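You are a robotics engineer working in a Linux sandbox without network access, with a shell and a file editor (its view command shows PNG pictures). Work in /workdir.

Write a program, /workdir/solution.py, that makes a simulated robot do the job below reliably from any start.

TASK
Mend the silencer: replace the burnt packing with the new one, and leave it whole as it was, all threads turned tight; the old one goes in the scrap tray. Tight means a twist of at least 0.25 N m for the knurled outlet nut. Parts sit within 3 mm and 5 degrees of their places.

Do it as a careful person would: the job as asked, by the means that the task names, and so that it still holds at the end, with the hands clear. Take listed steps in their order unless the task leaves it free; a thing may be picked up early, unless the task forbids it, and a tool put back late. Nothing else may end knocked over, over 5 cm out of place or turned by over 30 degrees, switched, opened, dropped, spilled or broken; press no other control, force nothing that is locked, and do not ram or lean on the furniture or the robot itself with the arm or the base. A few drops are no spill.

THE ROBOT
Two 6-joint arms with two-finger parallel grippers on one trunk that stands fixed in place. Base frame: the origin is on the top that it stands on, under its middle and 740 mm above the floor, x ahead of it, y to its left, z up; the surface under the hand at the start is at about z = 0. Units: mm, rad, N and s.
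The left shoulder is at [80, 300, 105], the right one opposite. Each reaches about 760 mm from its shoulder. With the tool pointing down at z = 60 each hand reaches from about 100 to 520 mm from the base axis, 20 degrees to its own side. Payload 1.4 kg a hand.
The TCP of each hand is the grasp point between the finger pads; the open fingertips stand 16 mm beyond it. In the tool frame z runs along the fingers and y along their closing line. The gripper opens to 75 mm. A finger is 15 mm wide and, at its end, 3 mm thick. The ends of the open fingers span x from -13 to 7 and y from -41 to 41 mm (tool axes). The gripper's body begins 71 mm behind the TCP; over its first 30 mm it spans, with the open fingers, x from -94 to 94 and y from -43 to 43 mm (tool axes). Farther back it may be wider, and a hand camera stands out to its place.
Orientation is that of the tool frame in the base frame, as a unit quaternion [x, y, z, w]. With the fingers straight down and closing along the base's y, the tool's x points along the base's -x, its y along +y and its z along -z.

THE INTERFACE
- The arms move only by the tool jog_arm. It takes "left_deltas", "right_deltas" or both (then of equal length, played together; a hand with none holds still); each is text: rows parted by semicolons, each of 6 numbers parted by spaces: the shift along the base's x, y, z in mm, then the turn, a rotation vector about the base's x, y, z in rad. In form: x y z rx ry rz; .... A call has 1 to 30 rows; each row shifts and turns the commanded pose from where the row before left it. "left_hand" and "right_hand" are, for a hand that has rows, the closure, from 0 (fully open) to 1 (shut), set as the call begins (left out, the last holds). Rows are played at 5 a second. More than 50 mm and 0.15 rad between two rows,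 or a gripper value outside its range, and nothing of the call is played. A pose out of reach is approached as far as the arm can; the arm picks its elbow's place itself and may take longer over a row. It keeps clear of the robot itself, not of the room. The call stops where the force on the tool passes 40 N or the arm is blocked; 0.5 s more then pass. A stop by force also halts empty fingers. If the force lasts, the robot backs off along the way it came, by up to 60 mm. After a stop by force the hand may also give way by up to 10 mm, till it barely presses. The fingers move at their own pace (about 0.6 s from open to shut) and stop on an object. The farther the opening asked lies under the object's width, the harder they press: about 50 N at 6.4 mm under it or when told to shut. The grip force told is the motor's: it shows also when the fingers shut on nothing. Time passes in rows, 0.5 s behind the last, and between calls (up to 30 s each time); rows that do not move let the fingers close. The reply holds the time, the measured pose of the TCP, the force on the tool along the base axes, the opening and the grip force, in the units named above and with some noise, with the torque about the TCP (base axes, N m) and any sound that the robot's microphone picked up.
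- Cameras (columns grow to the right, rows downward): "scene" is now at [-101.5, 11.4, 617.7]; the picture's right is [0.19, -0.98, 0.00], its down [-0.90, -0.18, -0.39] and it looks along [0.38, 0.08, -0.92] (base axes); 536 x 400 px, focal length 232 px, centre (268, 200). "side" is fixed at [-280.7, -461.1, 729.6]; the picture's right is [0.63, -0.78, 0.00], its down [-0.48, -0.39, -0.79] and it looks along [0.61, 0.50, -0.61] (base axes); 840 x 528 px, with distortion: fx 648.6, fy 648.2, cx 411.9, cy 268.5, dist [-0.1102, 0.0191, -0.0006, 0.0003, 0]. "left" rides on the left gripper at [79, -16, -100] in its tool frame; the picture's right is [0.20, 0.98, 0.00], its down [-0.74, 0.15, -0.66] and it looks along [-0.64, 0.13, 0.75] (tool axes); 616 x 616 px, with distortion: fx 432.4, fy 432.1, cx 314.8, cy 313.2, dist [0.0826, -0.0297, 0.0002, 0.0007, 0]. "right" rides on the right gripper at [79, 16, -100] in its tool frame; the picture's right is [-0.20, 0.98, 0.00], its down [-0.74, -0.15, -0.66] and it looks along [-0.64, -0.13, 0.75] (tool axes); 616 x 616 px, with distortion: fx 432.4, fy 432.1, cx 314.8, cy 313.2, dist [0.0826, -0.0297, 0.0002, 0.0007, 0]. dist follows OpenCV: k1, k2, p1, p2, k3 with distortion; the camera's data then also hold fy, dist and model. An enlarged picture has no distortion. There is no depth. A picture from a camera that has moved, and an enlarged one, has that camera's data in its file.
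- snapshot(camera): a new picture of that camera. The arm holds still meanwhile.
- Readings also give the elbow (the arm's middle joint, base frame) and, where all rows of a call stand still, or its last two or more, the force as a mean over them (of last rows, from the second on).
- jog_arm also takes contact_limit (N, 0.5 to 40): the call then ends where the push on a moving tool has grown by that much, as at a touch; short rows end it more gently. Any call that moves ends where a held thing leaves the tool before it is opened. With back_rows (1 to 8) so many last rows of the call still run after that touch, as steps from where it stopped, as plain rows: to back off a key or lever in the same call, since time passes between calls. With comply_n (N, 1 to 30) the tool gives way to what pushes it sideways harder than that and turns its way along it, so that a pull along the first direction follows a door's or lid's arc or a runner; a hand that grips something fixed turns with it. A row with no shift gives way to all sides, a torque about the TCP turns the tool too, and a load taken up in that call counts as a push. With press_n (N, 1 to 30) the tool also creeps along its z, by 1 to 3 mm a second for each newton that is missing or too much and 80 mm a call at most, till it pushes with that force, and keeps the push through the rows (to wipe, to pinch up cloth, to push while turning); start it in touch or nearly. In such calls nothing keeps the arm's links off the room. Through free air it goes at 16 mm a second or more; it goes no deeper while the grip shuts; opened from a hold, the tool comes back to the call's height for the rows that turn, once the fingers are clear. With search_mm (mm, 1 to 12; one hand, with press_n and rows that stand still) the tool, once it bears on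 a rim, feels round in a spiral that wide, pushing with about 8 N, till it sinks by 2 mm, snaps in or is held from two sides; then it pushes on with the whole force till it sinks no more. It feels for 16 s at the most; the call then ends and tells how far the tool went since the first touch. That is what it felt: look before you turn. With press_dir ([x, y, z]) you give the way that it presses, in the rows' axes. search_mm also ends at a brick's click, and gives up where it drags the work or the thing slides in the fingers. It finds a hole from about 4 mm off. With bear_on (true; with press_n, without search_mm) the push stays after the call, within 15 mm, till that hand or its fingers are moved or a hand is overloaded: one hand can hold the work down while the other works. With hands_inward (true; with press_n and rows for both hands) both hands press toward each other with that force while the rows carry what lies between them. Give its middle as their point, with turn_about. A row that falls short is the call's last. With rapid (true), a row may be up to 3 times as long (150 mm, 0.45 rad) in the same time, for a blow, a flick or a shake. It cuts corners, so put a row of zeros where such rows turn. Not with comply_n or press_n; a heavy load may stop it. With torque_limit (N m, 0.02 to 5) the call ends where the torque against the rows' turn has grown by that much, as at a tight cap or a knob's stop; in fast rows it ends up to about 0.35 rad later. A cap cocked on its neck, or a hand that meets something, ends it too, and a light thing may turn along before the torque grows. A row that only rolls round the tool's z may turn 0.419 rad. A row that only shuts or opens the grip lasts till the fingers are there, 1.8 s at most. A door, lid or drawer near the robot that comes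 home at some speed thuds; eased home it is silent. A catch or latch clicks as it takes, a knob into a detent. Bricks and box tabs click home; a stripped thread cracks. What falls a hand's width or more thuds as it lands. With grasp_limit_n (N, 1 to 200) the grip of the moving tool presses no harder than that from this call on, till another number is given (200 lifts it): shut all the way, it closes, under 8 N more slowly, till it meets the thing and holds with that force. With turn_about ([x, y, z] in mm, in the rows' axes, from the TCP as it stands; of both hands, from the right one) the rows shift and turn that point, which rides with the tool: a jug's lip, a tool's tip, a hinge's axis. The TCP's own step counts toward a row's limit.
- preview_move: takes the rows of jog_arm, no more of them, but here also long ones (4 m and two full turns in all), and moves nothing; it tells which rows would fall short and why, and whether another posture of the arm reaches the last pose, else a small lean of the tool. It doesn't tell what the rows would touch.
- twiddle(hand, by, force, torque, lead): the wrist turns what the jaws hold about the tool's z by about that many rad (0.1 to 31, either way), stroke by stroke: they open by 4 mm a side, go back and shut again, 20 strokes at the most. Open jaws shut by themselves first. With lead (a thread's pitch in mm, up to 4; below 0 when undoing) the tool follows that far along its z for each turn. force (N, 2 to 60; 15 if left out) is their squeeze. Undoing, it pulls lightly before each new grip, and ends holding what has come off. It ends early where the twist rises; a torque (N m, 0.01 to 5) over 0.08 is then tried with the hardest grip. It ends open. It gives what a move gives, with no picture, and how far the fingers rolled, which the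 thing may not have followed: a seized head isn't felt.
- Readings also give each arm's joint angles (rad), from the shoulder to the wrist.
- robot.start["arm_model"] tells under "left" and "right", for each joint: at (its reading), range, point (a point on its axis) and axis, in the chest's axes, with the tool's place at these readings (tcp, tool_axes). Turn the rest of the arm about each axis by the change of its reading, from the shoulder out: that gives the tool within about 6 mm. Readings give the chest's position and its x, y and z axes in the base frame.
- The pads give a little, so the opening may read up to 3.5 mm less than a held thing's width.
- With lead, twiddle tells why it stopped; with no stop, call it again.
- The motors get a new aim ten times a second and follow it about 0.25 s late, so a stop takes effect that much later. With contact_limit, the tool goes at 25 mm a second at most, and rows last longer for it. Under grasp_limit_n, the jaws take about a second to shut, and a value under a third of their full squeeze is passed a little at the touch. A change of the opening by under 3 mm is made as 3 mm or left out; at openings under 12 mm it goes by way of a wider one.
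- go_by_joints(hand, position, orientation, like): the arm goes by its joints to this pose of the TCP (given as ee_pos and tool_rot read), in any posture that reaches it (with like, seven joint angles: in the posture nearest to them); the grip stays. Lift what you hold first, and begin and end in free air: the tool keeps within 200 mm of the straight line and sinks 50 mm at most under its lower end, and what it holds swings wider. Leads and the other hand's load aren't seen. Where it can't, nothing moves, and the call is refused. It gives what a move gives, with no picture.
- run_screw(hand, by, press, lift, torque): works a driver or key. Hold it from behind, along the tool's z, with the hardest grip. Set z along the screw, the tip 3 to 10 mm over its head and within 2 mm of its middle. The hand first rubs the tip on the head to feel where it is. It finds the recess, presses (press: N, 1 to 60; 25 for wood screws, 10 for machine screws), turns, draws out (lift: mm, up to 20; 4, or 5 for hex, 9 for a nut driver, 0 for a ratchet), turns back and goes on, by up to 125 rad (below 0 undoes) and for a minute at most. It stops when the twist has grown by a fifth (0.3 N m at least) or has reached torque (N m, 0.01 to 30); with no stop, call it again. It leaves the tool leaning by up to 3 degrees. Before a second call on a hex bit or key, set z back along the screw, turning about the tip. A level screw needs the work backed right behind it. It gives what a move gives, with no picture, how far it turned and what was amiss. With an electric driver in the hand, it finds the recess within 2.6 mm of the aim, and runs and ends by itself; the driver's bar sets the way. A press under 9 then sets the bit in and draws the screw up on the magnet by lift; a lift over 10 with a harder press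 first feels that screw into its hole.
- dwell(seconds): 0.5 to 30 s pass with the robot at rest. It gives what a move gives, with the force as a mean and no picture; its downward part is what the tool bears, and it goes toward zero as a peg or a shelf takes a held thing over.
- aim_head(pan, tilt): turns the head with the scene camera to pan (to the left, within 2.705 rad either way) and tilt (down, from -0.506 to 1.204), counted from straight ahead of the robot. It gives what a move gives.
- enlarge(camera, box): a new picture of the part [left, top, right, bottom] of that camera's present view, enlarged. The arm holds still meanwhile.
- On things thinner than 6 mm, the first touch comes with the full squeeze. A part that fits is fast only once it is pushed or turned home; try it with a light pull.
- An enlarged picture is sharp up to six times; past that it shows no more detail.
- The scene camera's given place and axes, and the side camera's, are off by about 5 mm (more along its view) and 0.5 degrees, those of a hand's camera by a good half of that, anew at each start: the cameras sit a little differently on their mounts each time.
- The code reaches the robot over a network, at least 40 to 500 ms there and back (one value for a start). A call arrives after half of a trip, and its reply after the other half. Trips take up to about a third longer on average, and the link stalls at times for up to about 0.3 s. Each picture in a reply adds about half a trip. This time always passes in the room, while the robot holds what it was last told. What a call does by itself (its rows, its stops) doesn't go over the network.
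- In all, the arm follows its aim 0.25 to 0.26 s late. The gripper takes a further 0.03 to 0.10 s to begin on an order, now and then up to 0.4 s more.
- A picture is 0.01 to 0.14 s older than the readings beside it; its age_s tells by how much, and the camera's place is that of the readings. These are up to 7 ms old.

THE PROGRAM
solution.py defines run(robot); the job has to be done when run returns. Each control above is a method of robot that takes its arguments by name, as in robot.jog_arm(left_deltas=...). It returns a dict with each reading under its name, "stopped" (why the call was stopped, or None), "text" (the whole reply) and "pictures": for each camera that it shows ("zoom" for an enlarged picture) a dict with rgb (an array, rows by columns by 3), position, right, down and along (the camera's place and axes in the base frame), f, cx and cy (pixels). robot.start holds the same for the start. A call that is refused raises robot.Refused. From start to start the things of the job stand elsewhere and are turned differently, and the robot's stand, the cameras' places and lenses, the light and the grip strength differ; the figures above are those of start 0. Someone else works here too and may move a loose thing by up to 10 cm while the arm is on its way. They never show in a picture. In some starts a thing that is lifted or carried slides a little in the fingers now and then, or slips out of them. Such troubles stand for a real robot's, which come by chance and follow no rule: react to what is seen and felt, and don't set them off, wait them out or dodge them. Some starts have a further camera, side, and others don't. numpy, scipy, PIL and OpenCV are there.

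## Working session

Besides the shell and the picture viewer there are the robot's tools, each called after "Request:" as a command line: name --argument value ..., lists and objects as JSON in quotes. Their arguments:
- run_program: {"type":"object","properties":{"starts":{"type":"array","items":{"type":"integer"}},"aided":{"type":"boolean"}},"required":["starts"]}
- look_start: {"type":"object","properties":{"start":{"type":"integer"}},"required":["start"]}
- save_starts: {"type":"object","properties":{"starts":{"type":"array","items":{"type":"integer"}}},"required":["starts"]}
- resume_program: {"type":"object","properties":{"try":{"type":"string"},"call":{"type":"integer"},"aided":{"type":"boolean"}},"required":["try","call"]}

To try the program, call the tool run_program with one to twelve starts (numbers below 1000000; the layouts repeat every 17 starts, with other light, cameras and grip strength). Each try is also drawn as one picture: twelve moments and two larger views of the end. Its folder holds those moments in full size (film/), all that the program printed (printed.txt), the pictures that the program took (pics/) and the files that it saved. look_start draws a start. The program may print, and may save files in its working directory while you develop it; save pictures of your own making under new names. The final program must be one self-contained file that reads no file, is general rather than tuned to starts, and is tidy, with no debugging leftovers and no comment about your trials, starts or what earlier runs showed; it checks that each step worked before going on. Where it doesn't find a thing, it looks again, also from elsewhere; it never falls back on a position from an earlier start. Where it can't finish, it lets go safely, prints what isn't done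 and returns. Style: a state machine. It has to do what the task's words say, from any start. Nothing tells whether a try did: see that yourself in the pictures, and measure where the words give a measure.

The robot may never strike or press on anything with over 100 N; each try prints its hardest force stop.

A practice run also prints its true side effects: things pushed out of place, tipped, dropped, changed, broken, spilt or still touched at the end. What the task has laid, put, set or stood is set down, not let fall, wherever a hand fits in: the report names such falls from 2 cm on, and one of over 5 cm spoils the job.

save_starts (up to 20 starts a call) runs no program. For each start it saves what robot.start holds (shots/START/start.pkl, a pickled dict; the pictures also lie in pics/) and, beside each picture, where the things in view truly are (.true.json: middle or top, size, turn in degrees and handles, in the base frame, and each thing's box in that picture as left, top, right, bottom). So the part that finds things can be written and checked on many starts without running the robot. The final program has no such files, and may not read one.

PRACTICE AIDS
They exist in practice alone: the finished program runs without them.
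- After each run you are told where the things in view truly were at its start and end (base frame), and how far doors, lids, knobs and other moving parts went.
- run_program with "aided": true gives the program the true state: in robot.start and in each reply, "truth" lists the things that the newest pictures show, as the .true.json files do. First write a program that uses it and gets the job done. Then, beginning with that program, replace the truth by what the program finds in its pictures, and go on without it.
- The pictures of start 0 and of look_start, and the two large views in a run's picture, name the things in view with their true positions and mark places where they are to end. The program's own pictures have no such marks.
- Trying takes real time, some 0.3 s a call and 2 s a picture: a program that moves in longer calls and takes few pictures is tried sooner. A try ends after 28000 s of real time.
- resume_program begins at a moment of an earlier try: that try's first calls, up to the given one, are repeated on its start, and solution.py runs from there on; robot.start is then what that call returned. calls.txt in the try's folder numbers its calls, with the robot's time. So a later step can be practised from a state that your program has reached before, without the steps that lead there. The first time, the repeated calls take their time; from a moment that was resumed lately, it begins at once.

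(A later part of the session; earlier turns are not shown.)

```bash
cd /workdir && ls && wc -l src/*.py && cat build.sh tr.sh && cat src/00*.py src/10_geometry.py src/20_shapes.py 2>/dev/null
```

```text
build.sh
dev
mont.py
pics
runs
shots
solution.py
src
start0
tr.sh
view
  183 src/10_geometry.py
  259 src/20_shapes.py
  213 src/30_vision.py
  180 src/40_arm.py
  290 src/50_scene.py
  180 src/60_plan.py
  236 src/70_hands.py
  195 src/80_job.py
 1736 total
#!/bin/bash
# ./build.sh [dev files] -> solution.py
cd /workdir; cat src/*.py "$@" > solution.py; python3 -c "compile(open('solution.py').read(),'s','exec')" && wc -l solution.py
#!/bin/bash
# tr.sh run from to [grep -v pattern]
awk -v a=$2 -v b=$3 '($1+0>=a && $1+0<=b)' runs/$1/trace.txt | grep -Ev "${4:-^$}" | sed -e 's/<transfer//; s/<run//g; s/  */ /g; s/\[ /[/g; s/ \]/]/g' | cut -c1-${5:-175}
"""Mend the silencer: swap the burnt packing for the new one and close it up again.

Lengths are mm, angles rad, poses 4 x 4 matrices in the base frame.  Every
thing is found by fitting the edges of its known shape to pictures.  The same
fits, made on the bolted-down fixture, calibrate the arms as the job goes on.
"""
from dataclasses import dataclass, field

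import cv2
import numpy as np
from scipy.spatial.transform import Rotation

X, Y, Z = np.eye(3)
DEG = np.pi / 180


class Trouble(Exception):
    """A step did not work; the job looks again and goes on from what it sees."""


# ------------------------------------------------------------------ geometry

def length(v):
    return np.linalg.norm(v, axis=-1)


def unit(v):
    return v / (length(v)[..., None] + 1e-12)


def shift(offset):
    offset = np.asarray(offset, float)
    pose = np.broadcast_to(np.eye(4), offset.shape[:-1] + (4, 4)).copy()
    pose[..., :3, 3] = offset
    return pose


def turn(vector):
    vector = np.asarray(vector, float)
    pose = shift(np.zeros_like(vector))
    matrices = Rotation.from_rotvec(vector.reshape(-1, 3)).as_matrix()
    pose[..., :3, :3] = matrices.reshape(vector.shape + (3,))
    return pose


def spin(axis, angle):
    return turn(np.multiply.outer(angle, axis))


def apply(pose, points):
    return points @ np.swapaxes(pose[..., :3, :3], -1, -2) + pose[..., None, :3, 3]


def inverse(pose):
    return np.linalg.inv(pose)


def place(pose):
    return pose[..., :3, 3]


def nudged(pose, step):
    """The pose shifted and turned about its own origin, along the base axes."""
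    moved = turn(step[..., 3:]) @ pose
    moved[..., :3, 3] = place(pose) + step[..., :3]
    return moved


def difference(pose, origin):
    """The step that nudges origin into pose."""
    offset = place(pose) - place(origin)
    matrices = pose[..., :3, :3] @ np.swapaxes(origin[..., :3, :3], -1, -2)
    rotation = Rotation.from_matrix(matrices.reshape(-1, 3, 3)).as_rotvec()
    return np.concatenate([offset, rotation.reshape(offset.shape)], -1)


def line(start, end):
    return nudged(start, np.linspace(0, 1, 9)[1:, None] * difference(end, start))


def paced(poses, mm, rad):
    """The path through poses in steps of at most this size, starting and ending gently."""
    steps = difference(poses[1:], poses[:-1])
    sizes = np.maximum(length(steps[:, :3]) / mm, length(steps[:, 3:]) / rad) + 1e-6
    marks = np.r_[0, np.cumsum(sizes)]
    phases = np.linspace(0, np.pi, int(marks[-1] * np.pi / 2) + 2)[1:]
    where = np.interp(marks[-1] * (1 - np.cos(phases)) / 2, marks, np.arange(len(poses)))
    index = np.minimum(where.astype(int), len(steps) - 1)
    return nudged(poses[index], steps[index] * (where - index)[:, None])


def spread(shifts, turns, frame=np.eye(4)):
    """Covariance of a pose from standard deviations in mm and degrees along a frame's axes."""
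    root = np.kron(np.eye(2), frame[:3, :3]) * np.r_[np.ones(3) * shifts, np.ones(3) * turns * DEG]
    return root @ root.T


def axis_angle(a, b):
    return np.arccos(np.clip(a @ b, -1, 1))


def aligned(pose, axis):
    """The pose turned the shortest way so that its z lies along axis."""
    own = pose[:3, 2]
    return nudged(pose, np.r_[0 * Z, unit(np.cross(own, axis)) * axis_angle(own, axis)])


def tool_pose(point, heading, tilt):
    """Fingers down, then swung up by tilt so that they point towards heading."""
    return shift(point) @ spin(Z, heading) @ spin(Y, np.pi - np.asarray(tilt))


class Chain:
    """Closed-form kinematics of one arm: yaw, three pitches, side swing, roll."""

    AXES = (Z, Y, Y, Y, X, Z)

    def __init__(self, model, chest):
        joints = [0, 1, 3, 4, 5, 6]
        points = np.array(model["point"])[joints] + chest
        axes = np.array(model["axis"])[joints]
        tool_axes = np.array(model["tool_axes"])
        wrist = points[5] + axes[5] * ((points[4] - points[5]) @ axes[5])
        self.foot = points[0] * (X + Y)
        self.shoulder = np.array([length((points[1] - self.foot)[:2]), 0, points[1, 2]])
        self.links = length(np.diff([*points[1:4], wrist], axis=0))
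        self.reach = tool_axes @ (model["tcp"] + chest - wrist) * (X + Z)
        tool = shift(model["tcp"] + chest)
        tool[:3, :3] = tool_axes.T
        now = self.joints(tool)
        senses = [axis @ frame[:3, :3] @ own for axis, frame, own in zip(axes, self.frames(now), self.AXES)]
        travel = (np.array(model["range"]) - np.array(model["at"])[:, None])[joints]
        self.limits = np.sort(now[:, None] + travel * np.sign(senses)[:, None], axis=1)

    def frames(self, q):
        """Frames of the six joints and, last, of the tool."""
        offsets = [self.foot, self.shoulder, *np.outer(self.links, Z), 0 * Z]
        frame, frames = np.eye(4), []
        for k, axis in enumerate(self.AXES):
            frame = frame @ shift(offsets[k]) @ spin(axis, q[..., k])
            frames.append(frame)
        return frames + [frame @ shift(self.reach)]

    def pose(self, q):
        return self.frames(q)[-1]

    def joints(self, pose):
        """Joint angles for a tool pose; NaN where it is out of reach."""
        wrist = place(pose @ shift(-self.reach)) - self.foot
        yaw = np.arctan2(wrist[..., 1], wrist[..., 0])
        local = spin(Z, -yaw) @ pose
        pitch = np.pi - np.arctan2(local[..., 0, 2], -local[..., 2, 2])
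        swing = -np.arcsin(np.clip(local[..., 1, 2], -1, 1))
        roll = np.arctan2(local[..., 1, 0], local[..., 1, 1])
        upper, fore, last = self.links
        out = np.hypot(wrist[..., 0], wrist[..., 1]) - self.shoulder[0] - last * np.sin(pitch)
        up = wrist[..., 2] - self.shoulder[2] - last * np.cos(pitch)
        cosine = (out ** 2 + up ** 2 - upper ** 2 - fore ** 2) / (2 * upper * fore)
        elbow = np.arccos(np.where(np.abs(cosine) < 1, cosine, np.nan))
        lean = np.arctan2(out, up) - np.arctan2(fore * np.sin(elbow), upper + fore * np.cos(elbow))
        return np.stack([yaw, lean, elbow, pitch - lean - elbow, swing, roll], -1)

    def margin(self, q):
        """How far the joints are from their nearest limit."""
        room = np.minimum(q - self.limits[:, 0], self.limits[:, 1] - q).min(-1)
        return np.nan_to_num(room, nan=-1.0)

    def gravity(self, q):
        """Rough torque of the arm's weight on each joint, in N m."""
        frames = self.frames(q)
        masses = [(2, 1.2, place(frames[2] @ shift(-Z * self.links[0] / 2))),
                  (3, 1.0, place(frames[3] @ shift(-Z * self.links[1] / 2))),
                  (4, 0.6, place(frames[4])),
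                  (6, 0.9, place(frames[6] @ shift([-35, 0, -85])))]
        torque = np.zeros(np.shape(q))
        for k, axis in enumerate(self.AXES):
            for carriers, mass, centre in masses:
                if k < carriers:
                    moment = np.cross(centre - place(frames[k]), -Z) * mass * 9.81e-3
                    torque[..., k] += (moment * (frames[k][..., :3, :3] @ axis)).sum(-1)
        return torque


# -------------------------------------------------------------------- shapes

# How the colour changes on crossing an edge into a paint; the shorter, the more any change will do.
PAINTS = {"red": (1, -1, 0), "teal": (-1, 1, 0), "orange": (0.9, 0.1, -1),
          "dark": (-0.5, -0.5, -0.5), "white": (0.1, 0.1, 0.1), "pale": (0, 0, 0)}


def circle(count):
    angles = np.arange(count) * 2 * np.pi / count
    return np.c_[np.cos(angles), np.sin(angles), 0 * angles]


def edges(points, along, inward, paint):
    """Edge samples as rows of point, tangent, direction into the paint, colour change."""
    columns = np.broadcast_arrays(points, along, inward, np.array(PAINTS[paint], float))
    return np.hstack(columns).reshape(-1, 12)


def line_edges(start, end, inward, paint, count):
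    steps = (np.arange(count)[:, None] + 0.5) / count
    return edges(start + (end - start) * steps, unit(end - start), inward, paint)


def box_distance(points, centre, half):
    outside = np.abs(points - centre) - half
    return length(np.maximum(outside, 0)) + np.minimum(outside.max(-1), 0)


def clearance(points, solids, horizon=80):
    """Distance from each point to the nearest of the (shape, pose) pairs, up to horizon."""
    flat = points.reshape(-1, 3)
    nearest = np.full(len(flat), float(horizon))
    for shape, pose in solids:
        local = (flat - place(pose)) @ pose[:3, :3]
        near = np.einsum("ij,ij->i", local, local) < (shape.span + horizon) ** 2
        nearest[near] = np.minimum(nearest[near], shape.distance(local[near]))
    return nearest.reshape(points.shape[:-1])


class Box:
    def __init__(self, *half):
        self.half, self.span = np.array(half), length(half)

    def distance(self, points):
        return box_distance(points, 0, self.half)


class Rod:
    """All points within a radius of a line segment."""

    def __init__(self, start, end, radius):
        self.start, self.way, self.radius = np.array(start), np.subtract(end, start), radius
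        self.span = max(length(start), length(end)) + radius

    def distance(self, points):
        share = np.clip((points - self.start) @ self.way / (self.way @ self.way), 0, 1)
        return length(points - self.start - share[:, None] * self.way) - self.radius


class Lathe:
    """A turned part: (radius, height, paint of the next face) from bottom to top."""

    def __init__(self, *profile):
        self.corners = np.array([corner[:2] for corner in profile], float)
        self.paints = [corner[2] for corner in profile]
        self.faces = np.diff(self.corners, axis=0)
        self.normals = unit(self.faces[:, ::-1] * [1, -1])
        self.radius = self.corners[:, 0].max()
        self.bottom, self.top = self.corners[0, 1], self.corners[-1, 1]
        self.span = length(self.corners).max()
        self.reversible = np.abs(self.corners - self.corners[::-1] * [1, -1]).max() < 1.5

    def standing(self):
        return shift(-Z * self.bottom)

    def lying(self, headings):
        return shift(Z * self.radius) @ spin(Z, headings) @ spin(Y, np.pi / 2)

    def rests(self):
        """The ways in which it can rest on the table."""
        if self.reversible:
            return [self.standing(), *self.lying(np.arange(9) * np.pi / 9)]
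        return [self.standing(), shift(Z * self.top) @ spin(X, np.pi), *self.lying(np.arange(12) * np.pi / 6)]

    def distance(self, points):
        radial, height = np.hypot(points[..., 0], points[..., 1]), points[..., 2]
        best = np.full(radial.shape, np.inf)
        for (r0, z0), (r1, z1) in zip(self.corners, self.corners[1:]):
            if z1 - z0 > 0.01:
                radius = np.interp(height, (z0, z1), (r0, r1))
                beyond = np.maximum(z0 - height, height - z1)
                inside = np.maximum(radial - radius, np.maximum(self.bottom - height, height - self.top))
                outside = np.hypot(np.maximum(radial - radius, 0), np.maximum(beyond, 0))
                best = np.minimum(best, np.where(outside > 0, outside, inside))
        return best

    def points(self):
        heights = np.linspace(self.bottom, self.top, int((self.top - self.bottom) / 18) + 2)
        rims = [circle(12) * self.radius + Z * height for height in heights]
        return np.vstack([*rims, circle(6) * self.radius / 2 + Z * self.bottom])

    def edges(self, eye):
        return np.vstack([*self.rings(eye), *self.flanks(eye)])

    def rings(self, eye):
        out = circle(36)
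        along = np.cross(Z, out)
        for k in range(1, len(self.faces)):
            points = out * self.corners[k, 0] + Z * self.corners[k, 1]
            sight = unit(eye - points)
            normals = [out * n[0] + Z * n[1] for n in self.normals[k - 1:k + 1]]
            facing = [(normal * sight).sum(1) for normal in normals]
            paints = self.paints[k - 1:k + 1]
            if self.faces[k - 1] @ self.normals[k] > 0.01:
                for seen in (0, 1):
                    rim = (facing[seen] > 0) & (facing[1 - seen] <= 0)
                    yield edges(points, along, -normals[0] - normals[1], paints[seen])[rim]
            if paints[0] != paints[1]:
                side = int(list(PAINTS).index(paints[1]) < list(PAINTS).index(paints[0]))
                face = unit(self.faces[k - 1 + side]) * (2 * side - 1)
                crease = np.minimum(*facing) > 0.25
                yield edges(points, along, out * face[0] + Z * face[1], paints[side])[crease]

    def flanks(self, eye):
        bearing, away = np.arctan2(eye[1], eye[0]), np.hypot(eye[0], eye[1])
        for k, (corner, face, normal) in enumerate(zip(self.corners, self.faces, self.normals)):
            if face[1] < 5:
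                continue
            cosine = (corner[0] + normal[1] / normal[0] * (corner[1] - eye[2])) / max(away, 1e-6)
            if abs(cosine) < 1:
                for angle in bearing + np.arccos(cosine) * np.array([1, -1]):
                    out = np.array([np.cos(angle), np.sin(angle), 0])
                    start, end = (out * r + Z * z for r, z in self.corners[k:k + 2])
                    yield line_edges(start, end, -out, self.paints[k], int(face[1] / 3))


def slab_edges(eye, half, bottom, top, corner, paint):
    """Outline of a flat rectangular thing seen from above, short of its corners."""
    for out in (X, -X, Y, -Y):
        along = np.cross(Z, out)
        middle = out * (np.abs(out[:2]) @ half)
        near = (eye - middle) @ out > 0
        middle = middle + Z * (bottom if near else top)
        arm = along * (np.abs(along[:2]) @ half - corner)
        yield line_edges(middle - arm, middle + arm, -out + (Z if near else -Z), paint, 16)


class Fixture:
    """The red plate with its bolts, the boss and the threaded core tube."""

    HALF = np.array([49.7, 64.7])
    BOLT = np.array([38.9, 53.9, 6.5])
    CORE_TOP = 131.0
    BOSS = Lathe((0, 5, "pale"), (33, 5, "pale"), (33, 8, "pale"), (29, 8, "pale"), (29, 14, "pale"),
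                 (26.5, 14, "pale"), (26.5, 24, "pale"), (0, 24, "pale"))
    CORE = Lathe((0, 24, "pale"), (12, 24, "pale"), (12, 129.5, "pale"), (10.7, CORE_TOP, "pale"),
                 (0, CORE_TOP, "pale"))
    span = 135

    def distance(self, points):
        plate = box_distance(points, 2.5 * Z, np.r_[self.HALF, 2.5])
        bolts = box_distance(np.abs(points), self.BOLT, np.array([5, 5, 4]))
        return np.minimum.reduce([plate, bolts, self.BOSS.distance(points), self.CORE.distance(points)])

    def edges(self, eye):
        found = [*slab_edges(eye, self.HALF, 2.2, 4.8, 5, "red"), self.CORE.edges(eye)]
        out = circle(10)
        for signs in ([1, 1, 1], [1, -1, 1], [-1, 1, 1], [-1, -1, 1]):
            points = self.BOLT * signs + out * 6.7
            front = (unit(eye - points) * out).sum(1) > -0.2
            found.append(edges(points, np.cross(Z, out), out, "red")[front])
        return np.vstack(found)


class Tray:
    HALF = np.array([65.0, 85.0])
    FLOOR = 4.0
    bottom, top, radius, span = 0.0, 35.0, 65.0, 115.0

    @staticmethod
    def rests():
        return spin(Z, np.arange(8) * np.pi / 8)

    def points(self):
        return circle(24) * np.r_[self.HALF, 0] + Z * self.top / 2

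    def distance(self, points):
        solid = box_distance(points, Z * self.top / 2, np.r_[self.HALF, self.top / 2])
        hollow = box_distance(points, Z * (self.FLOOR + 500), np.r_[self.HALF - 4, 500])
        return np.maximum(solid, -hollow)

    def edges(self, eye):
        return np.vstack(list(slab_edges(eye, self.HALF - 0.5, 2, self.top - 0.5, 16, "dark")))


@dataclass
class Gripper:
    """Fingers and body of a hand, in its tool frame."""

    opening: float

    # Corners of a finger's pad along its far edge, and of its back along the near edge.
    FAR = np.array([[6.1, 0, 16], [-4.6, 0, 16], [-15.6, 0, 4], [-25.2, 0, -10], [-33.1, 0, -22], [-40.9, 0, -33]])
    NEAR = np.array([[6.1, 2.8, 16], [7.3, 4.4, 2], [6.8, 6.8, -10], [8.5, 10.8, -25], [8.3, 17.5, -40]])
    BODY = np.array([-42.0, 0, -86]), np.array([50.0, 68, 16])
    span = 160

    def finger(self, depth):
        """Far edge and thickness of a finger at this depth along the tool."""
        far = np.interp(depth, [-71, *self.FAR[:0:-1, 2]], [-75, *self.FAR[:0:-1, 0]])
        return far, np.interp(depth, [-55, *self.NEAR[::-1, 2]], [25, *self.NEAR[::-1, 1]])

    def distance(self, points):
        x, y, z = points[..., 0], np.abs(points[..., 1]) - self.opening / 2, points[..., 2]
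        far, thick = self.finger(z)
        fingers = np.maximum.reduce([x - 8, far - x, -y, y - thick, z - 16, -71 - z])
        return np.minimum(fingers, box_distance(points, *self.BODY))

    def edges(self, _eye):
        lines = [(a, b, (1, 1, -1)) for a, b in zip(self.FAR, self.FAR[1:])]
        lines += [(a, b, (-0.3, -1, 0)) for a, b in zip(self.NEAR, self.NEAR[1:])]
        pad = Y * self.opening / 2
        return np.vstack([line_edges((a + pad) * flip, (b + pad) * flip, inward * flip, "dark", 5)
                          for a, b, inward in lines for flip in (X + Y + Z, X - Y + Z)])

    def finger_points(self):
        points = []
        for depth in (16, 4, -10, -25, -40, -55):
            far, thick = self.finger(depth)
            for x in np.linspace(far, 6.5, int((7 - far) / 20) + 2):
                points += [(x, side * (self.opening / 2 + y), depth) for side in (1, -1) for y in (0, thick)]
        return np.array(points)

    def body_points(self):
        centre, half = self.BODY
        face = np.stack(np.meshgrid(np.linspace(-1, 1, 6), np.linspace(-1, 1, 7), 1), -1).reshape(-1, 3)
        back = face[np.abs(face[:, :2]).max(1) == 1][::2] - 2 * Z
        return centre + half * np.vstack([face, back])


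def banded_can(*end):
    heights = (-45, -42, -29.9, -15.8, 15.8, 29.9, 42)
    paints = ("pale", "dark", "pale", "teal", "pale", "dark", "pale")
    return Lathe((0, -45, "dark"), (27, -45, "pale"), *[(29.05, z, p) for z, p in zip(heights, paints)], *end)


def packing(paint):
    return Lathe((0, -35, "dark"), (14.5, -35, paint), (22.7, -35, paint), (25.5, -32, paint),
                 (25.5, 32, paint), (22.7, 35, paint), (14.5, 35, "dark"), (0, 35, "dark"))


CAN = banded_can((29.05, 45, "pale"), (27, 45, "dark"), (0, 45, "dark"))
CAPPED_CAN = banded_can((29.05, 45, "dark"), (28.9, 53, "dark"), (17, 57, "dark"), (0, 57, "dark"))
NUT = Lathe((0, -8.3, "dark"), (13.3, -8.3, "orange"), (19.8, -8.3, "orange"), (20.4, -7.7, "orange"),
            (20.4, 6.8, "orange"), (19, 8.3, "orange"), (13.3, 8.3, "dark"), (0, 8.3, "dark"))
CAP = Lathe((0, -10, "dark"), (26.5, -10, "dark"), (26.5, -2, "dark"), (28.9, -2, "dark"),
            (28.9, 6, "dark"), (17, 10, "dark"), (0, 10, "dark"))
```

```bash
cd /workdir && cat src/30_vision.py
```

```text
# -------------------------------------------------------------------- vision

class View:
    """A picture, white-balanced, with the camera that took it."""

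    def __init__(self, picture):
        self.told = shift(picture["position"])
        axes = np.array([picture["right"], picture["down"], picture["along"]], float).T
        self.told[:3, :3] = Rotation.from_matrix(axes).as_matrix()
        self.pose = self.told
        self.focal = np.array([picture["f"], picture.get("fy", picture["f"])], float)
        self.centre = np.array([picture["cx"], picture["cy"]], float)
        self.lens = np.array(picture.get("dist", np.zeros(5)), float)
        rgb = np.asarray(picture["rgb"], np.float32)
        self.size = np.array(rgb.shape[1::-1])
        pixels = rgb[::4, ::4].reshape(-1, 3)
        grey = pixels[(np.ptp(pixels, axis=1) < 0.25 * pixels.max(1)) & (pixels.min(1) > 50)]
        cast = np.median(grey / grey.mean(1, keepdims=True), axis=0) if len(grey) > 50 else 1
        self.rgb = cv2.GaussianBlur(rgb / cast, (0, 0), 0.7)

    @property
    def eye(self):
        return place(self.pose)

    def project(self, points):
        local = (points - self.eye) @ self.pose[:3, :3]
        flat = local[..., :2] / np.maximum(local[..., 2:], 1e-3)
        k1, k2, p1, p2, k3 = self.lens
        x, y = flat[..., 0], flat[..., 1]
        r2 = np.minimum(x * x + y * y, 1.5)
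        gain = 1 + r2 * (k1 + r2 * (k2 + r2 * k3))
        bent = [x * gain + 2 * p1 * x * y + p2 * (r2 + 2 * x * x),
                y * gain + 2 * p2 * x * y + p1 * (r2 + 2 * y * y)]
        return np.stack(bent, -1) * self.focal + self.centre

    def shows(self, pixels, border=3):
        return ((pixels > border) & (pixels < self.size - 1 - border)).all(-1)

    def scale(self, point):
        """Pixels per mm at this point."""
        return self.focal[0] / max((point - self.eye) @ self.pose[:3, 2], 40)

    def colours(self, pixels, image=None):
        flat = np.clip(pixels, -50, 3000).reshape(len(pixels), -1, 2).astype(np.float32)
        image = self.rgb if image is None else image
        found = cv2.remap(image, flat, None, cv2.INTER_LINEAR, borderMode=cv2.BORDER_REPLICATE)
        return found.reshape(pixels.shape[:-1] + image.shape[2:])

    def sight_lines(self, points):
        """Samples along the lines from these points to the camera, dense at both ends."""
        way = self.eye - points
        away = length(way)
        near_point = np.minimum(np.linspace(3, 135, 34)[:, None], away - 30)
        near_eye = np.maximum(away - np.linspace(40, 150, 20)[:, None], 3)
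        return points + unit(way) * np.vstack([near_point, near_eye])[..., None]


class Outline:
    """The edges of a rigid group of shapes that a view should show."""

    def __init__(self, view, group, pose, screens=()):
        own = [(shape, pose @ offset) for shape, offset in group]
        rows = []
        for shape, at in own:
            samples = shape.edges(apply(inverse(at), view.eye[None])[0]).reshape(-1, 4, 3)
            samples[:, :3] = samples[:, :3] @ at[:3, :3].T
            samples[:, 0] += place(at)
            rows.append(samples)
        samples = np.vstack(rows)
        samples = samples[view.shows(view.project(samples[:, 0]))]
        probes = np.vstack([samples[None, :, 0], view.sight_lines(samples[:, 0])])
        hidden = clearance(probes[1:], screens, 1).min(0) < 0.5
        if not isinstance(group[0][0], Gripper):
            hidden |= clearance(probes, own, 1).min(0) < -1
        self.view, self.pose = view, pose
        self.points, self.along, self.inward, self.hue = samples[~hidden].swapaxes(0, 1)
        self.pixels = view.project(self.points)
        self.tangent = unit(view.project(self.points + 0.1 * self.along) - self.pixels)
        normal = self.tangent[:, ::-1] * [1, -1]
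        side = ((view.project(self.points + 0.1 * self.inward) - self.pixels) * normal).sum(1)
        self.normal = normal * np.where(side < 0, -1, 1)[:, None]

    def contrast(self, inner, outer):
        """How strongly these colour pairs change in the way that each edge should."""
        change = (inner - outer) / (60 + (inner + outer).mean(-1, keepdims=True) / 2)
        leeway = np.maximum(0.8 - length(self.hue), 0)
        return (change * self.hue[:, None]).sum(-1) + leeway[:, None] * length(change)

    def best_shifts(self, reach, count):
        """Shifts in mm, up to reach pixels across the picture, where the edges find most support."""
        scale = self.view.scale(place(self.pose))
        stride = max(2.0, reach / 24)
        line = np.arange(-reach, reach + 1, stride)
        grid = np.stack(np.meshgrid(line, line), -1).reshape(-1, 2)
        soft = cv2.GaussianBlur(self.view.rgb, (0, 0), 0.5 * stride)
        across = self.normal[:, None] * stride
        at = self.pixels[:, None] + grid
        contrast = self.contrast(self.view.colours(at + across, soft), self.view.colours(at - across, soft))
        support = np.tanh(np.maximum(contrast, 0) / 0.25).mean(0)
        for _ in range(count):
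            best = grid[support.argmax()]
            support[length(grid - best) < 3 * stride] = -1
            yield self.view.pose[:3, :2] @ best / scale

    def match(self, reach):
        """Offset in pixels of the likeliest edge along each normal, and whether there is one."""
        line = np.arange(-reach - 2, reach + 2.1, 0.5)
        at = self.pixels[:, None] + self.normal[:, None] * line[:, None]
        colours = sum(self.view.colours(at + self.tangent[:, None] * s) for s in (-1.5, 0, 1.5)) / 3
        contrast, line = self.contrast(colours[:, 4:], colours[:, :-4]), line[2:-2]
        before, peak, after = contrast[:, :-2], contrast[:, 1:-1], contrast[:, 2:]
        strength = np.where((peak >= before) & (peak > after), np.maximum(peak, 0), 0)
        best = (np.sqrt(strength) * np.exp(-(line[1:-1] / reach) ** 2)).argmax(1)
        before, peak, after, strength = (a[np.arange(len(best)), best] for a in (before, peak, after, strength))
        fine = 0.25 * (before - after) / np.minimum(before - 2 * peak + after, -1e-6)
        return line[best + 1] + np.clip(fine, -0.5, 0.5), strength > 0.045

    def slopes(self):
        """How far each edge moves along its normal for each component of a nudge."""
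        lever = self.points - place(self.pose)
        motions = [np.broadcast_to(axis, lever.shape) for axis in np.eye(3)]
        motions += [np.cross(axis, lever) for axis in np.eye(3)]
        moved = self.view.project(self.points + 1e-3 * np.array(motions))
        return ((moved - self.pixels) * self.normal).sum(-1).T / 1e-3

    def doubt(self, covariance):
        """How many pixels the edges may be off, given this doubt about the pose."""
        slopes = self.slopes()
        return 2.5 * np.sqrt(np.percentile(((slopes @ covariance) * slopes).sum(1), 80))


@dataclass
class Fit:
    pose: np.ndarray
    covariance: np.ndarray
    score: float = 0.0  # the share of the expected edges that is there
    count: int = 0

    @property
    def merit(self):
        return self.score * self.count / (self.count + 20)


def refine(view, group, start, prior, covariance, screens, reaches):
    """Gauss-Newton on the edges, from start, with a Gaussian belief about the pose."""
    pose, belief = start, np.linalg.inv(covariance)
    fit = Fit(start, covariance)
    for reach in reaches:
        outline = Outline(view, group, pose, screens)
        if len(outline.points) < 12:
            return Fit(start, covariance)
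        offsets, found = outline.match(reach)
        slopes, error, step = outline.slopes(), difference(pose, prior), np.zeros(6)
        for width in (0.5 * reach, 0.3 * reach, 0.2 * reach, 0.2 * reach):
            misses = offsets - slopes @ step
            weights = found / (1 + (misses / width) ** 2) ** 1.5 / (0.5 * reach) ** 2
            information = (slopes.T * weights) @ slopes + belief
            step = np.linalg.solve(information, (slopes.T * weights) @ offsets - belief @ error)
        pose = nudged(pose, step)
        tolerance = max(1.0, 0.45 * view.scale(place(pose)))
        score = np.mean(found & (np.abs(offsets - slopes @ step) < tolerance))
        fit = Fit(pose, np.linalg.inv(information), float(score), len(found))
    return fit


def fit_pose(view, group, guesses, covariance, screens=()):
    """The best fit of a group of shapes that lies, within covariance, at one of the guesses."""
    rough = []
    for guess in guesses:
        outline = Outline(view, group, guess, screens)
        if len(outline.points) < 12:
            continue
        doubt = outline.doubt(covariance)
        shifts = [0 * Z] if doubt < 12 or len(guesses) < 3 else []
        if doubt >= 12:
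            shifts += outline.best_shifts(min(doubt, 150), 3 if len(guesses) < 3 else 2)
        reaches = np.geomspace(np.clip(doubt, 4, 14), 3, 4)
        rough += [(refine(view, group, shift(offset) @ guess, guess, covariance, screens, reaches), guess)
                  for offset in shifts]
    rough.sort(key=lambda pair: -pair[0].merit)
    fine = [refine(view, group, fit.pose, guess, covariance, screens, (6, 4, 3, 2.5, 2.5))
            for fit, guess in rough[:3]]
    return max(fine, key=lambda fit: fit.merit, default=Fit(guesses[0], covariance))


class Belief:
    """The unknown errors behind a camera's pose, learnt from sights of known things."""

    def __init__(self, mean, deviations):
        self.mean = np.array(mean, float)
        self.covariance = np.diag(np.square(deviations))

    def slopes(self, camera, pose):
        """How a thing at pose seems displaced per unit of each error; camera maps errors to poses."""
        others = camera(self.mean + 1e-4 * np.eye(len(self.mean)))
        return difference(camera(self.mean) @ inverse(others) @ pose, pose).T / 1e-4

    def learn(self, view, camera, group, pose, screens=()):
        """Kalman update from a group known to be at pose; the view's pose is put right."""
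        view.pose = camera(self.mean)
        slopes = self.slopes(camera, pose)
        expected = slopes @ self.covariance @ slopes.T + spread(0.3, 0.1)
        fit = fit_pose(view, group, [pose], expected, screens)
        surprise = difference(fit.pose, pose)
        if fit.score < 0.5 or fit.count < 30 or surprise @ np.linalg.solve(expected, surprise) > 100:
            return False
        gain = self.covariance @ slopes.T @ np.linalg.inv(expected)
        self.mean = self.mean + gain @ surprise
        self.covariance = self.covariance - gain @ (expected - fit.covariance) @ gain.T
        view.pose = camera(self.mean)
        return True
```

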